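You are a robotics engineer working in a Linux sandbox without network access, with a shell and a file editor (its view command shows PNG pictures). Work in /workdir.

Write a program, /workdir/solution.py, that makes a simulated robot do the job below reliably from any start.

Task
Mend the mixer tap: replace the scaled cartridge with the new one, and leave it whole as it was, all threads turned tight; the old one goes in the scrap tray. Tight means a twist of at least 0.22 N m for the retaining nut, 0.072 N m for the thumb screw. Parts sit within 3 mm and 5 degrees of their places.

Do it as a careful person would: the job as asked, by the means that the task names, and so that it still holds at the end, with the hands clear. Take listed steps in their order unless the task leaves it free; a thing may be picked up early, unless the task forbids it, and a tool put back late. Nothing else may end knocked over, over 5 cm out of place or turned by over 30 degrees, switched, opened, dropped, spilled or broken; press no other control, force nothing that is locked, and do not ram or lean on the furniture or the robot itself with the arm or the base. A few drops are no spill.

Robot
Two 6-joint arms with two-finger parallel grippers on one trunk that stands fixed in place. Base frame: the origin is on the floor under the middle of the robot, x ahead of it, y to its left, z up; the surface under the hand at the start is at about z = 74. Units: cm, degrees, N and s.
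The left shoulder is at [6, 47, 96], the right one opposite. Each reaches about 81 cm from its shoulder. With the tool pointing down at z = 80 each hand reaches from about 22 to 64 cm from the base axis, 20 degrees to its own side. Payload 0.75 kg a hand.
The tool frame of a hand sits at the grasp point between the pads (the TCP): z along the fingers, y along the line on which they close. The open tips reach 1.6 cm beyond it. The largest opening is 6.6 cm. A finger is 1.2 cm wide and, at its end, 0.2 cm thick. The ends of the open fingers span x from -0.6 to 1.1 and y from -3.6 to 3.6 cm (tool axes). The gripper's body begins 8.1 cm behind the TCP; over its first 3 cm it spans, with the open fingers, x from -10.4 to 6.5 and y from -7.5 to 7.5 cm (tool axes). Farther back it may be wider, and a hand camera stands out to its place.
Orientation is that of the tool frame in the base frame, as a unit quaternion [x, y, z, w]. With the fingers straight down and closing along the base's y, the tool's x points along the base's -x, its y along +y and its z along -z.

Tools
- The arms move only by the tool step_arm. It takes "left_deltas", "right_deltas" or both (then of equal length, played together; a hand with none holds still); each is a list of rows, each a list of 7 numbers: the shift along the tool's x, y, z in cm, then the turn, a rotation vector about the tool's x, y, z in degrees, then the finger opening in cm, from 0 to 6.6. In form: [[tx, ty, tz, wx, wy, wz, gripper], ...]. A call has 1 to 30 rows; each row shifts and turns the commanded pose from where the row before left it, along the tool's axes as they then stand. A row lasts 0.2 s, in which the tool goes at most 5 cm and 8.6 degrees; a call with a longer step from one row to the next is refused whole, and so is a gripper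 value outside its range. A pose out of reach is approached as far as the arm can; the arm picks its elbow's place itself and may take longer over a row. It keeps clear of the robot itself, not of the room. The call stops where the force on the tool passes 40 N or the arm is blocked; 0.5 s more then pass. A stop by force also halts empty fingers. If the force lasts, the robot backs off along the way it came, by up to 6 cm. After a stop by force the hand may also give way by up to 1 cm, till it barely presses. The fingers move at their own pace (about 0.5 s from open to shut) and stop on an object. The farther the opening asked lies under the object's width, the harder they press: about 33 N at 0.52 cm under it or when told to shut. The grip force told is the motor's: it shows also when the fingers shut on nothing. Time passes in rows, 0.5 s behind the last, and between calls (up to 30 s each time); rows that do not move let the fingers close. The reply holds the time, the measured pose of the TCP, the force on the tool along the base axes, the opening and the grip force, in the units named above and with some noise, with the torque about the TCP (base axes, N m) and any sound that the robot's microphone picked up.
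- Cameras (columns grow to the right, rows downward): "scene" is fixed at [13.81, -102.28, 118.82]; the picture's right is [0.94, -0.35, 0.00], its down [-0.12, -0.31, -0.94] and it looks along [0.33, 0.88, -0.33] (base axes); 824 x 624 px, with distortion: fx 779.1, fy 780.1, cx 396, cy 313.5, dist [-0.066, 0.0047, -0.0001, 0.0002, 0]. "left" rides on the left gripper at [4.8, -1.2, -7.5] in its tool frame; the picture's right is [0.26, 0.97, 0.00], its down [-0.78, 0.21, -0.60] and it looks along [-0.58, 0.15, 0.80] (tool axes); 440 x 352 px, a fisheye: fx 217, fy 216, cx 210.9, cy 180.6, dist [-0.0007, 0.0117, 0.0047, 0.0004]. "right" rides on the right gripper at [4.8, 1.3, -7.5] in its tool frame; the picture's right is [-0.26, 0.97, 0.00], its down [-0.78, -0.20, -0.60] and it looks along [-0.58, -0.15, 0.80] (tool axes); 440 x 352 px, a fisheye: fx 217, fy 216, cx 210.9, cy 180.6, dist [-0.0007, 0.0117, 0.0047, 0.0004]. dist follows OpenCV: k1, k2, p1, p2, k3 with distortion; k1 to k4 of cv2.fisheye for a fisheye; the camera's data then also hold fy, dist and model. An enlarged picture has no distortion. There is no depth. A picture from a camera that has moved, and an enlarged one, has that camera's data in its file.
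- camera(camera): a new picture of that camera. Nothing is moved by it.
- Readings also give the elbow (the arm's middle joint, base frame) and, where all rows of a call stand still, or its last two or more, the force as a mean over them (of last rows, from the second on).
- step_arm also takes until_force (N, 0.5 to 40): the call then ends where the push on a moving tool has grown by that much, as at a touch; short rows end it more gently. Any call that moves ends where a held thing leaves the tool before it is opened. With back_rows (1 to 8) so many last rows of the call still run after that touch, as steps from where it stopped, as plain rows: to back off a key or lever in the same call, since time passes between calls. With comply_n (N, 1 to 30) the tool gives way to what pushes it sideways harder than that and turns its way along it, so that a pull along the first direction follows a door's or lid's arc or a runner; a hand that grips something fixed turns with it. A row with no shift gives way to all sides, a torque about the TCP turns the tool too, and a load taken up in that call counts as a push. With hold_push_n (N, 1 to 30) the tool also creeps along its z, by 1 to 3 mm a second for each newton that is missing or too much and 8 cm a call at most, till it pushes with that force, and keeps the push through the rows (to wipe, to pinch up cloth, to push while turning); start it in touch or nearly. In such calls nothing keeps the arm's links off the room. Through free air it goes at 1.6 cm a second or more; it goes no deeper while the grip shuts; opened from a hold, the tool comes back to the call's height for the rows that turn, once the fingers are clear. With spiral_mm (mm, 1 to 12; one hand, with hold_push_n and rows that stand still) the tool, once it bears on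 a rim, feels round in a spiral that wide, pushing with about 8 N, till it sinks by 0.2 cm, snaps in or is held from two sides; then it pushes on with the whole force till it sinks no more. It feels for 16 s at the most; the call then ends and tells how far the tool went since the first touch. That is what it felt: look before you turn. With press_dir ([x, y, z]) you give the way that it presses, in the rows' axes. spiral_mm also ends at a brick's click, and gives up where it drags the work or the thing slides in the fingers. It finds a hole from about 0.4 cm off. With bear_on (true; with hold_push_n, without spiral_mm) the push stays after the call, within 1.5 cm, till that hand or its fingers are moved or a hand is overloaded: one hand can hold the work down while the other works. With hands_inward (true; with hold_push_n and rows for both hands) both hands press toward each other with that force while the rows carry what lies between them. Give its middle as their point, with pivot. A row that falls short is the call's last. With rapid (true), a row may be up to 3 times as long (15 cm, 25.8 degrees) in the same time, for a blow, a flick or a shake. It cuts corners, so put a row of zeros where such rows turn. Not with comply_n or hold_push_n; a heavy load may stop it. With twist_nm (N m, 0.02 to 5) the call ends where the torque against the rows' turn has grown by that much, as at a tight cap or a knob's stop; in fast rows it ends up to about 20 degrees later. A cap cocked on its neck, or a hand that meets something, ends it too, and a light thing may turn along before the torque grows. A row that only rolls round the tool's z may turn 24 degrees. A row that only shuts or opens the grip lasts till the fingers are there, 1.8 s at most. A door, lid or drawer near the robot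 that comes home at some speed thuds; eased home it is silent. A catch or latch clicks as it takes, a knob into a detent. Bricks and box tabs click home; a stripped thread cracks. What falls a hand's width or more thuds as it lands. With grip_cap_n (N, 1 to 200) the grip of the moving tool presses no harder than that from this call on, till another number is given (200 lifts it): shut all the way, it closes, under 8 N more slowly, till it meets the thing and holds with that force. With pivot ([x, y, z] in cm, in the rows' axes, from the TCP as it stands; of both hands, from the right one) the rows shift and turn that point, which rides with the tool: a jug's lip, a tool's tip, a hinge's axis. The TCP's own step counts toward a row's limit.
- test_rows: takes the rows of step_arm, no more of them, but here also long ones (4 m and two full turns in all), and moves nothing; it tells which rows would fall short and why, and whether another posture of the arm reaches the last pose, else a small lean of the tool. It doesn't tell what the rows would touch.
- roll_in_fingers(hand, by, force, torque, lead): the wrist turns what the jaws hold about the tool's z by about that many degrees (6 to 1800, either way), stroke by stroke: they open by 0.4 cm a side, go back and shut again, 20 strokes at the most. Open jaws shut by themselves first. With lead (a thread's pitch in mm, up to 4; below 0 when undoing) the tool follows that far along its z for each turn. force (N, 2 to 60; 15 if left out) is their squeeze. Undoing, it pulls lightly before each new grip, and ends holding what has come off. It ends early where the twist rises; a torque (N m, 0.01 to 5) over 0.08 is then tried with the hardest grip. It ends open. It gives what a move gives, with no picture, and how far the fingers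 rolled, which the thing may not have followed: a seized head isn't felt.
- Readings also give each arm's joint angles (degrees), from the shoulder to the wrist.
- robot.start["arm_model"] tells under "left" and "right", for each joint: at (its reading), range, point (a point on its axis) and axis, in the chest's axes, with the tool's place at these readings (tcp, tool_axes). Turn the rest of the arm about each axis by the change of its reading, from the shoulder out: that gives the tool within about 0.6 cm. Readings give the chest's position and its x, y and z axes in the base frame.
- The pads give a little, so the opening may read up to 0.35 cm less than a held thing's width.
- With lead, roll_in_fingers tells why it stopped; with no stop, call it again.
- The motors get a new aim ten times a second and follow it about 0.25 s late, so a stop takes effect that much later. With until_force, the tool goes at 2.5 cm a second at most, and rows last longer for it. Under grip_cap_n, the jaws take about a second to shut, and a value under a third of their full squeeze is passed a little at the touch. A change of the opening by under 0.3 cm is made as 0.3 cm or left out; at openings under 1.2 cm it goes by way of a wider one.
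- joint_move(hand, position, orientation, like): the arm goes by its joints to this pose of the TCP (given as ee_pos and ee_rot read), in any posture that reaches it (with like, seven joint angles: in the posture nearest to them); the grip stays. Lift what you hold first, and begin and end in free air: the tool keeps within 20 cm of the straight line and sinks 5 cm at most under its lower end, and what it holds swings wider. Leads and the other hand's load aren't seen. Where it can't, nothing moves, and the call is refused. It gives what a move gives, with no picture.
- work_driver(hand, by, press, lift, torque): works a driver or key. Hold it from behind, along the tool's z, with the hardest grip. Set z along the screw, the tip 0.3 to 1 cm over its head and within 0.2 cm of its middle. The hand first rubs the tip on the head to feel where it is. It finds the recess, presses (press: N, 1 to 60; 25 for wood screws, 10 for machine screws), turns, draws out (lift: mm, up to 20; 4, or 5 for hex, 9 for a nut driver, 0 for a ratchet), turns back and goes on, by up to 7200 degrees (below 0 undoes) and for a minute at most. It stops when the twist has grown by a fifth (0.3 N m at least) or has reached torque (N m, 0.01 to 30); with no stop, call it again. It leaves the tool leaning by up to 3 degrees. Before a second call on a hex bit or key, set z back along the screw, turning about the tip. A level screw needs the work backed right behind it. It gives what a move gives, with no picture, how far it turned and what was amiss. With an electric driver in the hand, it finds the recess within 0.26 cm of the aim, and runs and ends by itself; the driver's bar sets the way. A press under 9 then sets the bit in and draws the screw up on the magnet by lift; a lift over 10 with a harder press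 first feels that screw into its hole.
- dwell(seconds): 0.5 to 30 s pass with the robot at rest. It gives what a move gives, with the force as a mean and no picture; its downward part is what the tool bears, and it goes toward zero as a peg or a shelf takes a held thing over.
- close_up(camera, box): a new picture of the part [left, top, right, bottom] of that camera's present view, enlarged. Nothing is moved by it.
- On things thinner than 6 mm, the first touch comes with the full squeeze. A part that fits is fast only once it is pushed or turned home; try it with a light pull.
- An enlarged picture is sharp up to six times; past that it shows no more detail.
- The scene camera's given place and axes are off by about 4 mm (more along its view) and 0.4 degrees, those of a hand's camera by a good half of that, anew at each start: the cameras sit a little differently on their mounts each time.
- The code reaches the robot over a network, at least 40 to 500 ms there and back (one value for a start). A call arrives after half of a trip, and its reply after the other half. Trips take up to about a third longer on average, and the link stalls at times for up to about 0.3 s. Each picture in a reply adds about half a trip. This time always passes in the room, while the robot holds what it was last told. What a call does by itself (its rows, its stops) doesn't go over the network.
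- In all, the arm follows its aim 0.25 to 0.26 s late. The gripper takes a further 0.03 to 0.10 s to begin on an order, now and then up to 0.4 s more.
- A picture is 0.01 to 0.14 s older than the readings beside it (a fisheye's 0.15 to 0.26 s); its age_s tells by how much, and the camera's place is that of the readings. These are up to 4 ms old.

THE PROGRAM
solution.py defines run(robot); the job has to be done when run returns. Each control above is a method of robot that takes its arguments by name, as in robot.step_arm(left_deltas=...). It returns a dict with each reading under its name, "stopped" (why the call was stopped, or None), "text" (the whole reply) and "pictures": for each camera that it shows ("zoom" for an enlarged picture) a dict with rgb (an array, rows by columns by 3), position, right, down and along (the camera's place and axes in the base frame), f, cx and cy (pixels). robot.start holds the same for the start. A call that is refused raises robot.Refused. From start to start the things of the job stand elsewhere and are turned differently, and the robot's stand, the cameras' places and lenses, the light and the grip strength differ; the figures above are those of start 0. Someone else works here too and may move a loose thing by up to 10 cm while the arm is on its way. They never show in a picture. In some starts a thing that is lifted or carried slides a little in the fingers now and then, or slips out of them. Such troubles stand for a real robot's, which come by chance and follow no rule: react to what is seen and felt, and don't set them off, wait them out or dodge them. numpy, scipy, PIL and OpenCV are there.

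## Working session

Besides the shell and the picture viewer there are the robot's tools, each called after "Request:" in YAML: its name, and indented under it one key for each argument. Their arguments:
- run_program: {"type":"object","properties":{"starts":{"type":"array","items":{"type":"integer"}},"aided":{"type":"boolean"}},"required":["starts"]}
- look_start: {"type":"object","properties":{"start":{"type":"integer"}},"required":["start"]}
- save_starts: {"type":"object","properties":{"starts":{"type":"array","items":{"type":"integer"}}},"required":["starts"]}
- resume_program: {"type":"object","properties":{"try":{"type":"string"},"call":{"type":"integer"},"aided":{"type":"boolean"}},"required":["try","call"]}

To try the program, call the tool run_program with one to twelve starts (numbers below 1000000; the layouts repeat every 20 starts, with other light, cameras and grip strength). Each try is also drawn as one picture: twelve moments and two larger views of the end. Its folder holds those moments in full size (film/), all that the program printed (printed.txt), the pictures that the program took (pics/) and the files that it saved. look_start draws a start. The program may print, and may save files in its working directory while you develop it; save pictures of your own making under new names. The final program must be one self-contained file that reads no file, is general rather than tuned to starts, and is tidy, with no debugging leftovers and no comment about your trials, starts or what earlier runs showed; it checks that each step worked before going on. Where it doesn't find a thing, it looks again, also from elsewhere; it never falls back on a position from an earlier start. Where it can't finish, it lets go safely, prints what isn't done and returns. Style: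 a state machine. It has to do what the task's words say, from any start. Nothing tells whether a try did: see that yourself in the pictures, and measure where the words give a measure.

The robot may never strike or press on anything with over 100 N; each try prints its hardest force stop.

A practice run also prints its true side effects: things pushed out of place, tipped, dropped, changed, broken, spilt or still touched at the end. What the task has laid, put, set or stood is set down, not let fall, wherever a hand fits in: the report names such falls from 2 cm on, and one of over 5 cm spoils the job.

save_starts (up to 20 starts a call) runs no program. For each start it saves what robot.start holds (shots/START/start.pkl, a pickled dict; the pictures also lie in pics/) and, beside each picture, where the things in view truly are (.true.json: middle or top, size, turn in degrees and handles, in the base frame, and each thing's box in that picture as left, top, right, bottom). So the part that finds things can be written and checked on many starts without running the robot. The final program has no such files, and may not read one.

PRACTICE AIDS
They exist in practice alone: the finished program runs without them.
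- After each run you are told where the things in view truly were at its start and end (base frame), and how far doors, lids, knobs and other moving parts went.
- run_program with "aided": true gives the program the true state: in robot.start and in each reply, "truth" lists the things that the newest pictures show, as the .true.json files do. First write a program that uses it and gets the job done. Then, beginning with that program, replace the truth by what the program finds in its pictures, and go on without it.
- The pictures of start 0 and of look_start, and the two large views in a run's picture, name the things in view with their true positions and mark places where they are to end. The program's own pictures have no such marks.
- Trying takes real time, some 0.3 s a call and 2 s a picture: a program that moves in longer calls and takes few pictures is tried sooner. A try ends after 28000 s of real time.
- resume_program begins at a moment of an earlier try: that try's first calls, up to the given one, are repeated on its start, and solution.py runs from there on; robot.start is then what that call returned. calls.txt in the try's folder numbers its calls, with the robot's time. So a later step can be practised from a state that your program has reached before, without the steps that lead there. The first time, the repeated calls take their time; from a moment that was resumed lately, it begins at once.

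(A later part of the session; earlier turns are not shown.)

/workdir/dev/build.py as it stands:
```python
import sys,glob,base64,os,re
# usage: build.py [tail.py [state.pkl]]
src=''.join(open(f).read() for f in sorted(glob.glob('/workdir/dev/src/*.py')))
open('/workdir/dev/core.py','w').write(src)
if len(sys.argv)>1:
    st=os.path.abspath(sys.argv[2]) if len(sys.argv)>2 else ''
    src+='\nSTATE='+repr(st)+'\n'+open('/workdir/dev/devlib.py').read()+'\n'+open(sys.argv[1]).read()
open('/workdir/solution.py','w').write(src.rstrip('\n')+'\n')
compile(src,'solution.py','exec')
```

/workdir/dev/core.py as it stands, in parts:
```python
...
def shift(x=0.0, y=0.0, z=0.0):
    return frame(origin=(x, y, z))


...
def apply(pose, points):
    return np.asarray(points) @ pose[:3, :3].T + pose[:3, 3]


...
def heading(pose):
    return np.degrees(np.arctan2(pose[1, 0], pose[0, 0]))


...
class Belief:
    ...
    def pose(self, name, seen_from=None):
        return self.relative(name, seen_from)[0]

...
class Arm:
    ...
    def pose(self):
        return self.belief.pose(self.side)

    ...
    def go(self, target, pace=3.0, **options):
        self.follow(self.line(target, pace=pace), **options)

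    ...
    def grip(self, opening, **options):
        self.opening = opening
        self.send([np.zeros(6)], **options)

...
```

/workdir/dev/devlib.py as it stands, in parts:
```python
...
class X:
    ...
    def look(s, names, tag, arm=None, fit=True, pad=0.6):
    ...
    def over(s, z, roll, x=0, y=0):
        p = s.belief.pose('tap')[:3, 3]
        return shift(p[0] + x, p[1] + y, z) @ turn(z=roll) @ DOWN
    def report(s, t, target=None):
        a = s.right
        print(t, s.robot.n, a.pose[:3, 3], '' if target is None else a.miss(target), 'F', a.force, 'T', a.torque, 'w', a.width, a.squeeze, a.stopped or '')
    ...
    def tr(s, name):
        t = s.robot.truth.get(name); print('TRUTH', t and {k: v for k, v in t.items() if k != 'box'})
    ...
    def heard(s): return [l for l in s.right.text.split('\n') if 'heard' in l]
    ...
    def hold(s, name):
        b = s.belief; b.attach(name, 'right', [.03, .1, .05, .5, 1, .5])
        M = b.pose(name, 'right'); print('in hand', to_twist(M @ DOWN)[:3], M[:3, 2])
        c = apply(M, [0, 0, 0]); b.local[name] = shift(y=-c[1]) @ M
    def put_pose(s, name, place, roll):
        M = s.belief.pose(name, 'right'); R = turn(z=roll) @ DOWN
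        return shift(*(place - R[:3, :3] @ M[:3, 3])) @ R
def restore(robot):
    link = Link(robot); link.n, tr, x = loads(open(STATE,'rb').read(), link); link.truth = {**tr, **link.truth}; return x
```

View /workdir/runs/012_start0/film.png

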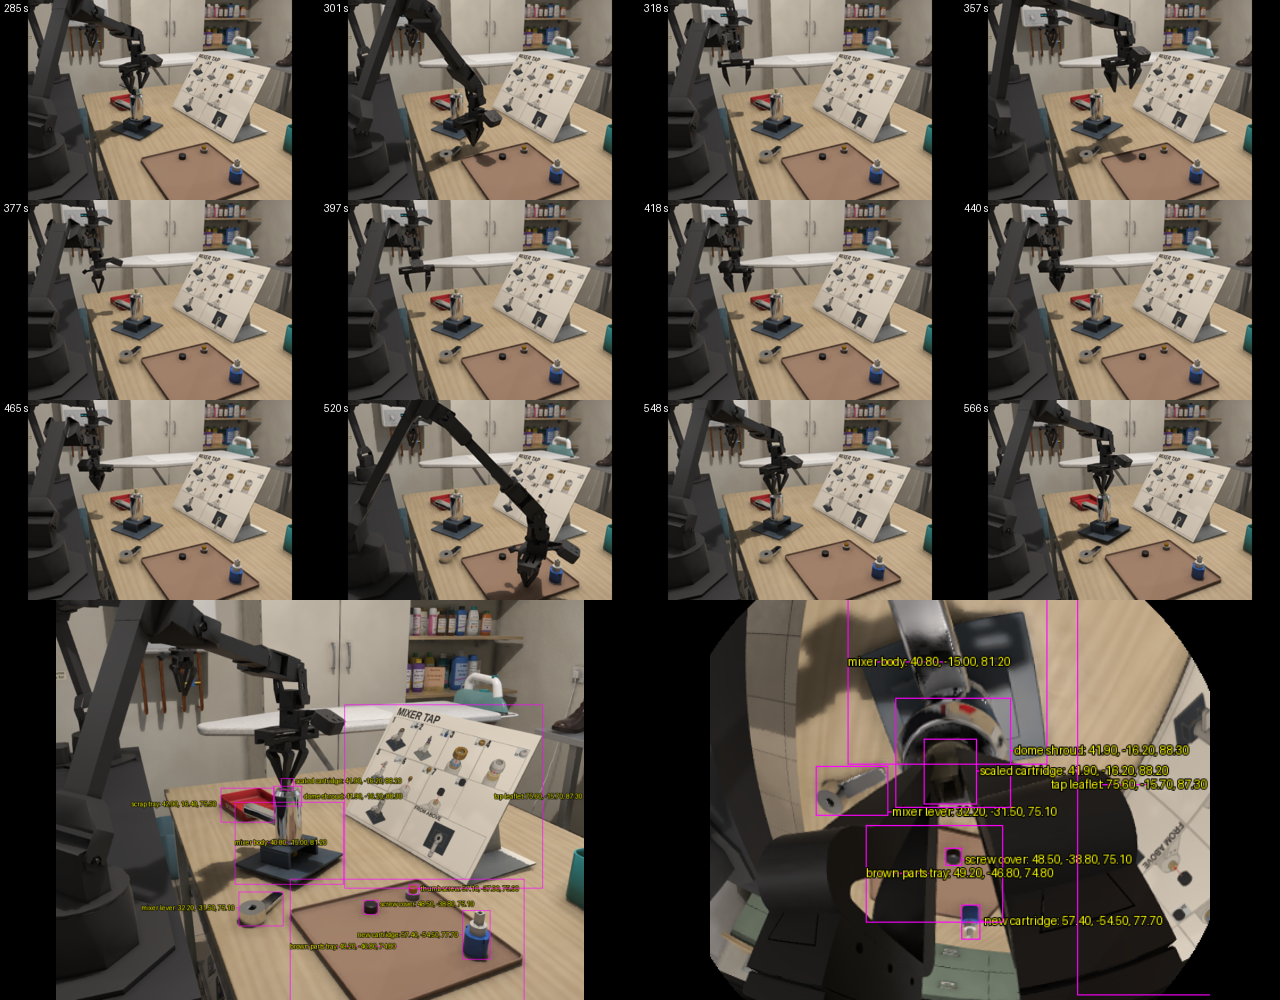

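```bash
cd /workdir && cat > dev/e9.py <<'E'
def run(robot):
    x = restore(robot); a = x.right; b = x.belief; top = b.pose('tap')[:3, 3] + [0, 0, 16.5]
    yaw = heading(b.pose('tap')) + 90; T = x.over(91.3, yaw)
    a.grip(0); x.hold('lever')
    a.go(shift(z=4.5) @ T, pace=.5, rest=1)
    p = apply(x.tray, [4, -7, 0]); T2 = x.put_pose('lever', p, -90)
    for i in range(12):
        a.go(shift(z=19) @ T2 if i % 2 == 0 else shift(z=4.5) @ T); x.report('carry'); print(*x.heard(), end='')
        x.look(['lever'], 'held', fit=False); x.tr('mixer lever')
        if a.width < 1: break
E
python3 dev/build.py dev/e9.py runs/010_start0/state_215_at_lever.bin
```

```text
(no output)
```

Request:
resume_program:
  try: "010_start0"
  call: 215
  aided: true

```text
start 0: the program ran to its end; ended at 340 s after 26 calls; force stops 0; side effects: mx lever is still touched; picture: runs/013_start0/film.png
truly, at the start (base frame, cm): mixer body middle [39.0, -11.0, 80.7], turned -146.0 degrees; new cartridge middle [55.6, -55.8, 77.7], turned -88.0 degrees; mixer lever middle [38.2, -9.8, 90.7], turned -146.0 degrees; dome shroud middle [40.1, -12.6, 87.8], turned -146.0 degrees; screw cover middle [40.1, -12.6, 92.2], turned -146.0 degrees; scrap top [42.9, 16.4, 74.4], turned -79.0 degrees; scrap tray middle [42.9, 16.4, 75.5], turned -79.0 degrees; brown parts tray middle [47.2, -48.1, 74.8], turned -88.0 degrees
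truly, at the end (base frame, cm): mixer body middle [39.0, -11.0, 80.7], turned -146.0 degrees; new cartridge middle [55.6, -55.7, 77.7], turned -88.0 degrees; mixer lever middle [38.2, -10.1, 93.5], turned -147.0 degrees; retaining nut middle [40.0, -12.6, 87.3], turned -146.0 degrees; dome shroud middle [40.0, -12.6, 87.8], turned -146.0 degrees; thumb screw middle [55.3, -39.2, 75.6], turned 172.0 degrees; screw cover middle [46.8, -40.0, 75.1], turned -154.0 degrees; scaled cartridge middle [40.0, -12.6, 87.7], turned -146.0 degrees; scrap tray middle [42.9, 16.4, 75.5], turned -79.0 degrees; tap leaflet middle [75.6, -15.7, 87.3], turned -83.0 degrees; brown parts tray middle [47.2, -48.1, 74.8], turned -88.0 degrees
 -13.03  95.1 ]  F [-6.2 -7.4 -2.6] T [ 0.05 -0.11  0.03] w 4.01 33.5 
TRUTH {'name': 'mixer lever', 'centre': [38.4, -10.2, 94.3], 'size': [4.1, 10.8, 2.9], 'yaw': -148.0, 'tilt': 3, 'foot_top_z': [92.5, 96.0]}
carry 222 [ 40.3  -51.95  95.21]  F [-5.7  1.3 -2.5] T [-0.11 -0.15  0.01] w 4.01 33.0 
TRUTH {'name': 'mixer lever', 'centre': [40.2, -48.6, 94.4], 'size': [4.1, 10.8, 2.9], 'yaw': 179.0, 'tilt': 0, 'foot_top_z': [92.9, 95.9]}
carry 224 [ 40.48 -12.98  95.1 ]  F [-6.9 -6.5 -2.9] T [ 0.01 -0.12  0.03] w 4.01 32.2 
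TRUTH {'name': 'mixer lever', 'centre': [38.7, -10.2, 94.3], 'size': [4.1, 10.8, 2.9], 'yaw': -148.0, 'tilt': 3, 'foot_top_z': [92.5, 96.0]}
carry 226 [ 40.22 -52.08  95.09]  F [-5.7  1.1 -3.4] T [-0.01 -0.11 -0.05] w 4.01 33.6 
TRUTH {'name': 'mixer lever', 'centre': [40.2, -48.7, 94.3], 'size': [4.1, 10.8, 2.9], 'yaw': 179.0, 'tilt': 1, 'foot_top_z': [92.8, 95.8]}
carry 228 [ 39.69 -12.75  95.18]  F [-6.3 -6.6 -3.1] T [ 0.09 -0.04  0.01] w 4.01 33.1 
TRUTH {'name': 'mixer lever', 'centre': [37.8, -10.0, 94.1], 'size': [4.1, 10.8, 2.9], 'yaw': -147.0, 'tilt': 6, 'foot_top_z': [92.0, 96.2]}
carry 230 [ 40.3  -52.27  94.96]  F [-5.8  1.7 -1.8] T [-0.01 -0.15 -0.03] w 4.01 32.7 
TRUTH {'name': 'mixer lever', 'centre': [40.2, -48.9, 93.9], 'size': [4.1, 10.8, 2.9], 'yaw': 179.0, 'tilt': 4, 'foot_top_z': [92.1, 95.8]}
carry 232 [ 40.1  -12.84  95.29]  F [-7.1 -6.5 -2.6] T [ 0.09 -0.02  0.01] w 4.01 33.1 
TRUTH {'name': 'mixer lever', 'centre': [38.2, -10.0, 94.2], 'size': [4.1, 10.8, 2.9], 'yaw': -147.0, 'tilt': 6, 'foot_top_z': [92.2, 96.3]}
carry 234 [ 40.22 -52.22  94.92]  F [-5.7  2.1 -2.5] T [-0.07  0.    0.03] w 4.01 33.3 
TRUTH {'name': 'mixer lever', 'centre': [40.1, -48.9, 93.9], 'size': [4.1, 10.8, 2.9], 'yaw': 180.0, 'tilt': 4, 'foot_top_z': [92.0, 95.7]}
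carry 236 [ 40.08 -12.82  95.1 ]  F [-5.5 -7.2 -2.6] T [ 0.13 -0.02  0.01] w 4.01 33.2 
TRUTH {'name': 'mixer lever', 'centre': [38.2, -10.0, 93.7], 'size': [4.1, 10.8, 2.9], 'yaw': -147.0, 'tilt': 10, 'foot_top_z': [91.3, 96.1]}
carry 238 [ 40.32 -52.17  95.32]  F [-6.5  1.5 -2.3] T [-0.07 -0.13  0.04] w 4.01 32.8 
TRUTH {'name': 'mixer lever', 'centre': [40.2, -48.8, 93.7], 'size': [4.1, 10.8, 2.9], 'yaw': 180.0, 'tilt': 12, 'foot_top_z': [91.1, 96.3]}
carry 240 [ 40.06 -12.87  95.22]  F [-6.5 -7.  -4. ] T [ 0.08 -0.08  0.  ] w 4.01 32.7 
TRUTH {'name': 'mixer lever', 'centre': [38.2, -10.1, 93.5], 'size': [4.1, 10.8, 2.9], 'yaw': -147.0, 'tilt': 14, 'foot_top_z': [90.8, 96.3]}
```

```bash
cd /workdir/runs/013_start0 && cut -c1-200 printed.txt
```

```text
in hand [ 0.02 -0.04  2.11] [ 0.01  0.   -1.  ]
carry 218 [ 40.08 -52.06  95.49]  F [-4.4  1.5 -0.5] T [-0.05  0.1   0.02] w 4.01 32.9 
TRUTH {'name': 'mixer lever', 'centre': [40.0, -48.7, 94.7], 'size': [4.1, 10.8, 2.9], 'yaw': 179.0, 'tilt': 0, 'foot_top_z': [93.2, 96.2]}
carry 220 [ 40.24 -13.03  95.1 ]  F [-6.2 -7.4 -2.6] T [ 0.05 -0.11  0.03] w 4.01 33.5 
TRUTH {'name': 'mixer lever', 'centre': [38.4, -10.2, 94.3], 'size': [4.1, 10.8, 2.9], 'yaw': -148.0, 'tilt': 3, 'foot_top_z': [92.5, 96.0]}
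carry 222 [ 40.3  -51.95  95.21]  F [-5.7  1.3 -2.5] T [-0.11 -0.15  0.01] w 4.01 33.0 
TRUTH {'name': 'mixer lever', 'centre': [40.2, -48.6, 94.4], 'size': [4.1, 10.8, 2.9], 'yaw': 179.0, 'tilt': 0, 'foot_top_z': [92.9, 95.9]}
carry 224 [ 40.48 -12.98  95.1 ]  F [-6.9 -6.5 -2.9] T [ 0.01 -0.12  0.03] w 4.01 32.2 
TRUTH {'name': 'mixer lever', 'centre': [38.7, -10.2, 94.3], 'size': [4.1, 10.8, 2.9], 'yaw': -148.0, 'tilt': 3, 'foot_top_z': [92.5, 96.0]}
carry 226 [ 40.22 -52.08  95.09]  F [-5.7  1.1 -3.4] T [-0.01 -0.11 -0.05] w 4.01 33.6 
TRUTH {'name': 'mixer lever', 'centre': [40.2, -48.7, 94.3], 'size': [4.1, 10.8, 2.9], 'yaw': 179.0, 'tilt': 1, 'foot_top_z': [92.8, 95.8]}
carry 228 [ 39.69 -12.75  95.18]  F [-6.3 -6.6 -3.1] T [ 0.09 -0.04  0.01] w 4.01 33.1 
TRUTH {'name': 'mixer lever', 'centre': [37.8, -10.0, 94.1], 'size': [4.1, 10.8, 2.9], 'yaw': -147.0, 'tilt': 6, 'foot_top_z': [92.0, 96.2]}
carry 230 [ 40.3  -52.27  94.96]  F [-5.8  1.7 -1.8] T [-0.01 -0.15 -0.03] w 4.01 32.7 
TRUTH {'name': 'mixer lever', 'centre': [40.2, -48.9, 93.9], 'size': [4.1, 10.8, 2.9], 'yaw': 179.0, 'tilt': 4, 'foot_top_z': [92.1, 95.8]}
carry 232 [ 40.1  -12.84  95.29]  F [-7.1 -6.5 -2.6] T [ 0.09 -0.02  0.01] w 4.01 33.1 
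TRUTH {'name': 'mixer lever', 'centre': [38.2, -10.0, 94.2], 'size': [4.1, 10.8, 2.9], 'yaw': -147.0, 'tilt': 6, 'foot_top_z': [92.2, 96.3]}
carry 234 [ 40.22 -52.22  94.92]  F [-5.7  2.1 -2.5] T [-0.07  0.    0.03] w 4.01 33.3 
TRUTH {'name': 'mixer lever', 'centre': [40.1, -48.9, 93.9], 'size': [4.1, 10.8, 2.9], 'yaw': 180.0, 'tilt': 4, 'foot_top_z': [92.0, 95.7]}
carry 236 [ 40.08 -12.82  95.1 ]  F [-5.5 -7.2 -2.6] T [ 0.13 -0.02  0.01] w 4.01 33.2 
TRUTH {'name': 'mixer lever', 'centre': [38.2, -10.0, 93.7], 'size': [4.1, 10.8, 2.9], 'yaw': -147.0, 'tilt': 10, 'foot_top_z': [91.3, 96.1]}
carry 238 [ 40.32 -52.17  95.32]  F [-6.5  1.5 -2.3] T [-0.07 -0.13  0.04] w 4.01 32.8 
TRUTH {'name': 'mixer lever', 'centre': [40.2, -48.8, 93.7], 'size': [4.1, 10.8, 2.9], 'yaw': 180.0, 'tilt': 12, 'foot_top_z': [91.1, 96.3]}
carry 240 [ 40.06 -12.87  95.22]  F [-6.5 -7.  -4. ] T [ 0.08 -0.08  0.  ] w 4.01 32.7 
TRUTH {'name': 'mixer lever', 'centre': [38.2, -10.1, 93.5], 'size': [4.1, 10.8, 2.9], 'yaw': -147.0, 'tilt': 14, 'foot_top_z': [90.8, 96.3]}
```

```bash
cd /workdir; ls; ls dev dev/src runs; wc -l dev/src/* dev/devlib.py; cat dev/build.py
```

```text
dev
pics
runs
shots
solution.py
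start0
dev:
ba1.py
ba2.py
ba3.py
ba4.py
ba5.py
ba6.py
base0.py
build.py
core.py
devlib.py
e1.py
e2.py
e3.py
e4.py
e5.py
e6.py
e7.py
e8.py
e9.py
kin0.py
lib0.py
mont.py
src
vis0.py

dev/src:
00_head.py
10_geometry.py
20_belief.py
30_shapes.py
40_vision.py
50_arm.py

runs:
002_start0
003_start0
004_start0
005_start0
006_start0
007_start0
008_start0
009_start0
010_start0
011_start0
012_start0
013_start0
   10 dev/src/00_head.py
   94 dev/src/10_geometry.py
  103 dev/src/20_belief.py
  120 dev/src/30_shapes.py
  145 dev/src/40_vision.py
  122 dev/src/50_arm.py
  110 dev/devlib.py
  704 total
import sys,glob,base64,os,re
# usage: build.py [tail.py [state.pkl]]
src=''.join(open(f).read() for f in sorted(glob.glob('/workdir/dev/src/*.py')))
open('/workdir/dev/core.py','w').write(src)
if len(sys.argv)>1:
    st=os.path.abspath(sys.argv[2]) if len(sys.argv)>2 else ''
    src+='\nSTATE='+repr(st)+'\n'+open('/workdir/dev/devlib.py').read()+'\n'+open(sys.argv[1]).read()
open('/workdir/solution.py','w').write(src.rstrip('\n')+'\n')
compile(src,'solution.py','exec')
```

```bash
cd /workdir; cat dev/src/00_head* dev/src/10_* dev/src/20_*
```

```text
"""Mends the mixer tap: strips it, swaps the cartridge, and builds it up again.

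Units are cm, degrees, N and s. A frame is a 4 x 4 matrix; a twist is a small shift and a small turn, six numbers.
"""
import cv2
import numpy as np
from scipy.ndimage import gaussian_filter1d
from scipy.spatial import ConvexHull
from scipy.spatial.transform import Rotation


# ---------------------------------------------------------------- frames

def frame(rotation=np.eye(3), origin=(0, 0, 0)):
    result = np.eye(4)
    result[:3, :3] = rotation
    result[:3, 3] = origin
    return result


def shift(x=0.0, y=0.0, z=0.0):
    return frame(origin=(x, y, z))


def turn(x=0.0, y=0.0, z=0.0):
    return frame(cv2.Rodrigues(np.radians(np.array([x, y, z], float)))[0])


def invert(pose):
    return frame(pose[:3, :3].T, -pose[:3, :3].T @ pose[:3, 3])


def apply(pose, points):
    return np.asarray(points) @ pose[:3, :3].T + pose[:3, 3]


def from_twist(twist):
    return shift(*twist[:3]) @ turn(*twist[3:])


def to_twist(pose):
    return np.r_[pose[:3, 3], Rotation.from_matrix(pose[:3, :3]).as_rotvec(degrees=True)]


def carry(pose):
    """The matrix that restates a twist of a frame as the twist of another frame fixed in it at `pose`."""
    x, y, z = np.radians(pose[:3, 3])
    back = pose[:3, :3].T
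    return np.block([[back, back @ np.array([[0, z, -y], [-z, 0, x], [y, -x, 0]])], [np.zeros((3, 3)), back]])


def heading(pose):
    return np.degrees(np.arctan2(pose[1, 0], pose[0, 0]))


def wrap(angle, period=360.0):
    return (angle + period / 2) % period - period / 2


def norm(vector):
    return float(np.linalg.norm(vector))


DOWN = turn(y=180)


class Chain:
    """Kinematics of one arm, from the model that the robot gives of itself."""
    JOINTS = [0, 1, 3, 4, 5, 6]

    def __init__(self, start, side):
        model = start["arm_model"][side]
        chest = np.array(start["chest position"])
        self.home = np.array(model["at"])[self.JOINTS]
        self.limits = np.array(model["range"])[self.JOINTS]
        self.points = np.array(model["point"])[self.JOINTS] + chest
        axes = np.array(model["axis"])[self.JOINTS]
        self.axes = axes / np.linalg.norm(axes, axis=1, keepdims=True)
        self.tool = frame(Rotation.from_matrix(np.array(model["tool_axes"]).T).as_matrix(), model["tcp"] + chest)
        self.shoulder = self.points[1]

    def forward(self, joints):
        """The tool's pose, and its twist per degree of each joint."""
        pose, axes, points = np.eye(4), [], []
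        for axis, point, angle in zip(self.axes, self.points, joints - self.home):
            axes.append(pose[:3, :3] @ axis)
            points.append(apply(pose, point))
            step = turn(*(axis * angle))
            step[:3, 3] = point - step[:3, :3] @ point
            pose = pose @ step
        pose = pose @ self.tool
        sweep = np.radians(np.cross(axes, pose[:3, 3] - np.array(points)))
        return pose, np.vstack([(sweep @ pose[:3, :3]).T, (np.array(axes) @ pose[:3, :3]).T])

    def inverse(self, pose, joints):
        joints = np.array(joints, float)
        for _ in range(40):
            at, jacobian = self.forward(joints)
            step = np.linalg.solve(jacobian.T @ jacobian + 1e-6 * np.eye(6), jacobian.T @ to_twist(invert(at) @ pose))
            joints += step / max(1.0, np.abs(step).max() / 15)
            if np.abs(step).max() < 1e-3:
                break
        return joints


# ---------------------------------------------------------------- what is known of every pose

class Belief:
    """A Kalman filter over a tree of frames: the arms with their errors, the cameras and the things of the job.

    An arm is the branch "base" (its stand), "joints" (the reading, bent by unknown joint offsets), the tool
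    itself (a little slack that changes with posture) and "eye" (the camera on its mount).
    """
    SLACK = np.array([0.03, 0.03, 0.03, 0.08, 0.08, 0.08])

    def __init__(self):
        self.covariance = np.zeros((0, 0))
        self.block, self.parent, self.local = {}, {}, {}
        self.chains, self.offsets, self.readings = {}, {}, {}

    def put(self, name, parent, pose, sigma):
        """Enters a frame, forgetting what was known of it."""
        if name not in self.block:
            size = len(self.covariance)
            self.block[name] = slice(size, size + 6)
            self.covariance = np.pad(self.covariance, (0, 6))
        self.covariance[self.block[name]] = 0
        self.covariance[:, self.block[name]] = 0
        self.parent[name], self.local[name] = parent, pose
        self.loosen(name, sigma)

    def loosen(self, name, sigma):
        self.covariance[self.block[name], self.block[name]] += np.diag(np.square(sigma))

    def add_arm(self, side, chain, mount):
        self.chains[side], self.offsets[side + " joints"] = chain, np.zeros(6)
        self.put(side + " base", None, shift(*chain.shoulder), [0.6, 0.6, 0.3, 0.25, 0.25, 0.1])
        self.put(side + " joints", side + " base", None, [0.8, 1.0, 1.2, 2.0, 3.0, 3.0])
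        self.put(side, side + " joints", np.eye(4), self.SLACK)
        self.put(side + " eye", side, mount, [0.15, 0.15, 0.2, 0.25, 0.25, 0.25])

    def read(self, side, pose, joints):
        """Takes a new reading of an arm; what was known of its slack fades as the posture changes."""
        if side in self.readings:
            travel = norm((joints - self.readings[side][1]) * [1, 1, 1, 0.5, 0.5, 0.2])
            keep = np.exp(-travel / 25)
            self.local[side] = from_twist(keep * to_twist(self.local[side]))
            self.covariance[self.block[side]] *= keep
            self.covariance[:, self.block[side]] *= keep
            self.loosen(side, self.SLACK * np.sqrt(1 - keep ** 2))
        self.readings[side] = pose, joints

    def world(self, name):
        """A frame's pose in the base frame, and how its twist depends on the filter's errors."""
        if name is None:
            return np.eye(4), np.zeros((6, len(self.covariance)))
        local, own = self.local[name], np.eye(6)
        if name in self.offsets:
            side = name.split()[0]
            chain, (reading, joints) = self.chains[side], self.readings[side]
            bent, own = chain.forward(joints + self.offsets[name])
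            local = shift(*-chain.shoulder) @ bent @ invert(chain.forward(joints)[0]) @ reading
        pose, jacobian = self.world(self.parent[name])
        jacobian = carry(local) @ jacobian
        jacobian[:, self.block[name]] += own
        return pose @ local, jacobian

    def relative(self, name, seen_from):
        (pose, jacobian), (origin, origin_jacobian) = self.world(name), self.world(seen_from)
        pose = invert(origin) @ pose
        return pose, jacobian - carry(pose) @ origin_jacobian

    def pose(self, name, seen_from=None):
        return self.relative(name, seen_from)[0]

    def spread(self, name, seen_from=None):
        jacobian = self.relative(name, seen_from)[1]
        return jacobian @ self.covariance @ jacobian.T

    def attach(self, name, parent, sigma):
        """Makes a thing ride with another frame from now on, where it is now."""
        pose, jacobian = self.relative(name, parent)
        change = np.eye(len(self.covariance))
        change[self.block[name]] = jacobian
        self.covariance = change @ self.covariance @ change.T
        self.parent[name], self.local[name] = parent, pose
        self.loosen(name, sigma)

    def update(self, name, seen_from, information, pull):
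        """Takes in a measurement of a relative pose, given as the cost e'He/2 - g'e of its twist e."""
        jacobian = self.relative(name, seen_from)[1]
        cross = self.covariance @ jacobian.T
        gain = cross @ np.linalg.inv(np.eye(6) + information @ jacobian @ cross)
        self.covariance -= gain @ information @ cross.T
        self.covariance = (self.covariance + self.covariance.T) / 2
        correction = gain @ pull
        for other, block in self.block.items():
            if other in self.offsets:
                self.offsets[other] += correction[block]
            else:
                self.local[other] = self.local[other] @ from_twist(correction[block])

    def know(self, name, seen_from, pose, sigma):
        """Takes in that a frame stands at `pose`; an infinite sigma leaves that part free."""
        information = np.diag(1 / np.square(sigma))
        self.update(name, seen_from, information, information @ to_twist(invert(self.pose(name, seen_from)) @ pose))
```

```bash
cd /workdir; cat dev/src/30_* dev/src/40_*
```

```text
# ---------------------------------------------------------------- shapes

ANY = (0.0, 0.0, 0.0)
COOL = (-1.0, 0.0, 1.0)
RED = (1.0, -1.0, 0.0)
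DARK = (-0.33, -0.33, -0.33)


def prism(outline, bottom, top):
    return [(x, y, z) for x, y in outline for z in (bottom, top)]


def oblong(half_x, half_y, y=0.0):
    return [(-half_x, y - half_y), (half_x, y - half_y), (half_x, y + half_y), (-half_x, y + half_y)]


def ring(radius, count=24):
    angles = np.arange(count) * 2 * np.pi / count
    return radius * np.c_[np.cos(angles), np.sin(angles)]


class Shape:
    """The edges that a thing shows and the convex solids that it hides others with, in its own frame.

    An edge point is a row of place, direction, outward side and tint: the mix of log colours in which the
    inside is stronger than the outside, or ANY for an edge of unknown look.
    """

    def __init__(self):
        self.rows, self.walls, self.solids, self.corners = [], [], [], np.zeros((0, 3))

    def solid(self, points):
        self.solids.append(np.unique(ConvexHull(points).equations.round(6), axis=0))
        self.corners = np.vstack([self.corners, points])
        return self

    def line(self, a, b, outward, tint=ANY, step=0.2):
        self.rows.append(self.segment(a, b, outward, tint, step))
        return self

    @staticmethod
    def segment(a, b, outward, tint, step):
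        a, b = np.array(a, float), np.array(b, float)
        count = max(2, int(norm(b - a) / step))
        along = (np.arange(count)[:, None] + 1) / (count + 1)
        return np.c_[a + (b - a) * along, np.tile(np.r_[(b - a) / norm(b - a), outward, tint], (count, 1))]

    def loop(self, outline, z, tint=ANY, step=0.2):
        for a, b in zip(outline, np.roll(outline, -1, axis=0)):
            self.line((*a, z), (*b, z), (b[1] - a[1], a[0] - b[0], 0), tint, step)
        return self

    def circle(self, radius, z, tint=ANY, centre=(0, 0)):
        unit = ring(1.0, int(np.clip(radius * 30, 16, 60)))
        zero = np.zeros(len(unit))
        self.rows.append(np.c_[centre + radius * unit, zero + z, -unit[:, 1], unit[:, 0], zero, unit, zero,
                               np.tile(tint, (len(unit), 1))])
        return self

    def round(self, bottom, top, radius, top_radius=None, tint=None):
        """A cylinder or cone about the z axis; with a tint, its outline counts as an edge."""
        top_radius = top_radius or radius
        if tint is not None:
            self.walls.append((bottom, top, radius, top_radius, tint))
        return self.solid([(*p, bottom) for p in ring(radius)] + [(*p, top) for p in ring(top_radius)])

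    def edges(self, eye):
        rows = list(self.rows)
        for bottom, top, radius, top_radius, tint in self.walls:
            reach = radius + (top_radius - radius) * (eye[2] - bottom) / (top - bottom)
            if abs(reach) < norm(eye[:2]):
                for side in (-1, 1):
                    angle = np.arctan2(eye[1], eye[0]) + side * np.arccos(reach / norm(eye[:2]))
                    out = np.array([np.cos(angle), np.sin(angle)])
                    rows.append(self.segment((*out * radius, bottom), (*out * top_radius, top), (*out, 0), tint, 0.15))
        return np.vstack(rows)

    def hides(self, points, eye, margin):
        hidden = np.zeros(len(points), bool)
        for planes in self.solids:
            height = points @ planes[:, :3].T + planes[:, 3] - margin
            rate = (eye - points) @ planes[:, :3].T + 1e-12
            crossing = -height / rate
            enter = np.where(rate < 0, crossing, 0).max(axis=1)
            hidden |= np.maximum(enter, 0) < np.minimum(np.where(rate > 0, crossing, 1).min(axis=1), 1)
        return hidden


def finger_shape(width):
    shape = Shape()
    for side in (-1, 1):
        def at(x, y, z):
            return x, side * (width / 2 + y), z
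        shape.solid([at(x, y, z) for z, xs, ys in ((1.6, (-0.15, 0.87), (0, 0.25)), (-1.5, (-1.25, 1.45), (0.25, 1.55)),
                                                   (-6, (-2.8, 2.3), (0.6, 3.5))) for x in xs for y in ys])
        shape.line(at(0.863, 0.274, 1.4), at(1.447, 1.545, -1.5), (1, side, 0), DARK)
        if width > 3.7:
            shape.line(at(0.05, 0, 1.6), at(0.7, 0, 1.6), (0, -side, 0.3), DARK, 0.1)
            shape.line(at(-0.268, 0.025, 1.3), at(-1.238, 0.293, -1.5), (-0.3, -side, 0), DARK)
    return shape


TABLE_Z = 74.0
FLOOR_Z = 74.4

SHAPES = {
    "tap": Shape().loop(oblong(8, 7.5), 0.35, COOL, 0.3).solid(prism(oblong(4.7, 3.7), 0.4, 4.2))
    .round(4, 12.4, 2.7).solid(prism(oblong(1.7, 5.8, -5.8), 6, 10.5)),
    "dome": Shape().round(0, 1.6, 2.6, tint=ANY).round(1.6, 2.7, 2.6, 2.0).circle(2.6, 1.6).circle(1.3, 2.7),
    "lever": Shape().round(0, 2.15, 2.05).solid(prism(oblong(1.2, 4.4, -4.4), 1.4, 2.0))
    .circle(0.2, 2.1, COOL, (0.5, -3.06)).circle(0.2, 2.1, RED, (-0.5, -3.06)),
    "cover": Shape().round(0, 1.2, 1.2, tint=ANY).circle(1.18, 1.2),
    "screw": Shape().round(0, 1.0, 0.8, tint=ANY).circle(0.78, 0.95),
    "nut": Shape().round(0, 1.6, 2.3, tint=ANY).circle(2.25, 1.6),
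    "old": Shape().round(0, 3.6, 1.75, tint=ANY).circle(1.75, 3.5).round(3.6, 5, 1.2).round(5, 6.6, 0.6).circle(1.2, 4.9),
    "holder": Shape().round(0, 1.2, 1.2, tint=ANY).circle(1.2, 1.2).circle(1.2, 0),
    "new": Shape().round(0, 3.6, 1.75, tint=COOL).circle(1.75, 3.5, COOL).circle(1.75, 0, COOL).round(3.6, 5, 1.2).round(5, 6.6, 0.6),
}
SEATS = {"cover": 17.5, "lever": 15.2, "dome": 12.4}

# ---------------------------------------------------------------- pictures

class View:
    """One picture, and the lens that it was taken through."""

    def __init__(self, picture):
        self.rgb = picture["rgb"]
        self.log = np.log(self.rgb.astype(np.float32) + 12)
        self.size = np.array(self.rgb.shape[1::-1])
        self.focus = np.array([picture["f"], picture.get("fy", picture["f"])])
        self.centre = np.array([picture["cx"], picture["cy"]])
        self.fisheye = picture.get("model") == "fisheye"
        self.dist = np.array(picture.get("dist", np.zeros(5)), float)
        axes = np.array([picture["right"], picture["down"], picture["along"]]).T
        self.pose = frame(Rotation.from_matrix(axes).as_matrix(), picture["position"])

    def project(self, points):
        k = self.dist
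        if self.fisheye:
            radius = np.linalg.norm(points[..., :2], axis=-1, keepdims=True) + 1e-9
            angle = np.arctan2(radius, points[..., 2:])
            flat = points[..., :2] / radius * angle * np.polyval([*k[::-1], 1], np.minimum(angle, 1.4) ** 2)
        else:
            flat = points[..., :2] / np.maximum(points[..., 2:], 1e-2)
            flat = flat * np.polyval([k[1], k[0], 1], np.minimum(np.sum(flat ** 2, axis=-1, keepdims=True), 1))
        return flat * self.focus + self.centre

    def inside(self, pixels, border=3):
        return np.all((pixels > border) & (pixels < self.size - 1 - border), axis=-1)

    def sample(self, pixels, image):
        grid = pixels.reshape(len(pixels), -1, 2).astype(np.float32)
        values = cv2.remap(image, grid[..., 0], grid[..., 1], cv2.INTER_LINEAR, borderMode=cv2.BORDER_REPLICATE)
        return values.reshape(pixels.shape[:-1] + image.shape[2:])

    def box_for(self, points):
        """The part of this fisheye's view whose enlargement just holds the points."""
        flat = np.clip(points[:, :2] / np.maximum(points[:, 2:], 1e-2), -1.1, 1.1)
        middle, half = (flat.max(axis=0) + flat.min(axis=0)) / 2, np.ptp(flat, axis=0).max() / 2
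        want = np.r_[middle - half, middle + half]
        aim = want.copy()
        for _ in range(12):
            sides = self.project(np.array([[aim[0], middle[1], 1], [middle[0], aim[1], 1],
                                           [aim[2], middle[1], 1], [middle[0], aim[3], 1]]))
            box = np.clip(sides[range(4), [0, 1, 0, 1]], 0, np.tile(self.size, 2))
            corners = (box[[[0, 1], [2, 1], [2, 3], [0, 3]]] - self.centre) / self.focus
            got = cv2.fisheye.undistortPoints(corners[:, None], np.eye(3), self.dist)[:, 0]
            aim = np.clip(aim + 0.6 * (want - np.r_[got.min(axis=0), got.max(axis=0)]), -1.2, 1.2)
        return [int(value) for value in np.round(box)]


class Fit:
    """Lays a shape's edges onto those in a picture, starting from a pose in the camera's frame and its covariance."""
    CONTRAST = 0.03
    FLOOR = np.array([0.015, 0.015, 0.015, 0.1, 0.1, 0.1])

    def __init__(self, view, shape, pose, covariance, blockers):
        self.view, self.shape, self.pose, self.blockers = view, shape, pose, blockers
        self.prior = covariance + np.diag(self.FLOOR ** 2)
        self.twist = np.zeros(6)
        self.share, self.count = 0.0, 0
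        if self.search():
            for reach in (4.0, 2.5, 2.0):
                self.refine(reach)

    def trace(self):
        """The visible edge points at the present twist: pixel, outward normal, tint and motion per twist."""
        pose = self.pose @ from_twist(self.twist)
        eye = invert(pose)[:3, 3]
        rows = self.shape.edges(eye)
        seen = apply(pose, rows[:, :3])
        shown = ~self.shape.hides(rows[:, :3], eye, -0.03) & (seen[:, 2] > 1) & self.view.inside(self.view.project(seen))
        for shape, other in self.blockers:
            shown &= ~shape.hides(apply(invert(other), seen), invert(other)[:3, 3], 0.06)
        rows = rows[shown]

        def pixels(points, twist=np.zeros(6)):
            return self.view.project(apply(pose @ from_twist(twist), points))
        at = pixels(rows[:, :3])
        along = pixels(rows[:, :3] + 0.01 * rows[:, 3:6]) - at
        normal = along[:, ::-1] * [1, -1] / (np.linalg.norm(along, axis=1, keepdims=True) + 1e-12)
        normal *= np.sign(np.sum(normal * (pixels(rows[:, :3] + 0.01 * rows[:, 6:9]) - at), axis=1, keepdims=True))
        motion = np.stack([(pixels(rows[:, :3], 0.01 * unit) - at) / 0.01 for unit in np.eye(6)], axis=-1)
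        return at, normal, rows[:, 9:], motion

    def slopes(self, blur):
        smooth = cv2.GaussianBlur(self.view.log, (0, 0), blur)
        return [slope * blur for slope in np.gradient(smooth, axis=(1, 0))]

    def strength(self, slopes, pixels, normal, tint):
        """How much each of a row of pixels per edge point looks like that edge."""
        by_x, by_y = (self.view.sample(pixels, slope) for slope in slopes)
        nx, ny = normal[:, 0, None, None], normal[:, 1, None, None]
        across, along = by_x * nx + by_y * ny, by_y * nx - by_x * ny
        tinted = -np.sum(across * tint[:, None], axis=-1) - np.abs(np.sum(along * tint[:, None], axis=-1))
        plain = (np.linalg.norm(across, axis=-1) - np.linalg.norm(along, axis=-1)) / 1.7
        return np.where(tint.any(axis=1)[:, None], tinted, plain)

    def search(self):
        """Narrows a cloud of twists down on the best-looking ones, from blurred edges to sharp ones."""
        random = np.random.default_rng(0)
        cloud, stiffness = 2.0 * self.prior, np.linalg.inv(self.prior)
        for _ in range(8):
            at, normal, tint, motion = self.trace()
            if len(at) < 12:
                return False
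            across = np.einsum("ni,nij->nj", normal, motion)
            scatter = np.sqrt(np.mean(np.sum(across @ cloud * across, axis=1)))
            if scatter < 1.0:
                break
            steps = random.multivariate_normal(np.zeros(6), cloud, 800)
            look = self.strength(self.slopes(max(1.0, scatter / 4)), at[:, None] + (motion @ steps.T).transpose(0, 2, 1),
                                 normal, tint)
            twists = self.twist + steps
            score = 100 * np.tanh(look / (2 * self.CONTRAST)).mean(axis=0) - np.sum(twists @ stiffness * twists, axis=1) / 2
            best = twists[np.argsort(score)[-30:]]
            self.twist, cloud = best.mean(axis=0), 1.5 * np.cov(best.T) + 0.05 * cloud
        return True

    def refine(self, reach):
        at, normal, tint, motion = self.trace()
        if len(at) < 12:
            self.share, self.count = 0.0, 0
            return
        steps = np.arange(-reach - 0.5, reach + 0.6, 0.5)
        look = self.strength(self.slopes(1.0), at[:, None] + normal[:, None] * steps[:, None], normal, tint)
        before, here, after = look[:, :-2], look[:, 1:-1], look[:, 2:]
        peaks = np.where((here >= before) & (here >= after), here * (1 - 0.6 * (steps[1:-1] / reach) ** 2), -1)
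        pick = np.arange(len(at)), peaks.argmax(axis=1)
        found = (peaks[pick] > 0) & (here[pick] > self.CONTRAST / 2)
        bend = np.minimum(before[pick] - 2 * here[pick] + after[pick], -1e-9)
        across = np.einsum("ni,nij->nj", normal, motion)
        offset = steps[1:-1][pick[1]] + 0.25 * np.clip((before[pick] - after[pick]) / bend, -2, 2) + across @ self.twist
        for _ in range(4):
            miss = offset - across @ self.twist
            weight = found * np.tanh(here[pick] / self.CONTRAST) / (1 + (miss / (reach / 3)) ** 2) * min(1.0, 100 / len(at))
            information, pull = across.T * weight @ across, across.T @ (weight * offset)
            self.twist = np.linalg.solve(information + np.linalg.inv(self.prior), pull)
        soften = np.linalg.inv(np.eye(6) + information * self.FLOOR ** 2)
        self.information, self.pull = soften @ information, soften @ pull
        self.pixels, self.good = at + (motion @ self.twist - motion @ self.twist) + normal * (offset - across @ self.twist)[:, None], found & (np.abs(miss) < 1.2)
        self.share, self.count = self.good.mean(), len(at)
        self.surprise = np.sqrt(self.twist @ np.linalg.solve(self.prior, self.twist))
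```

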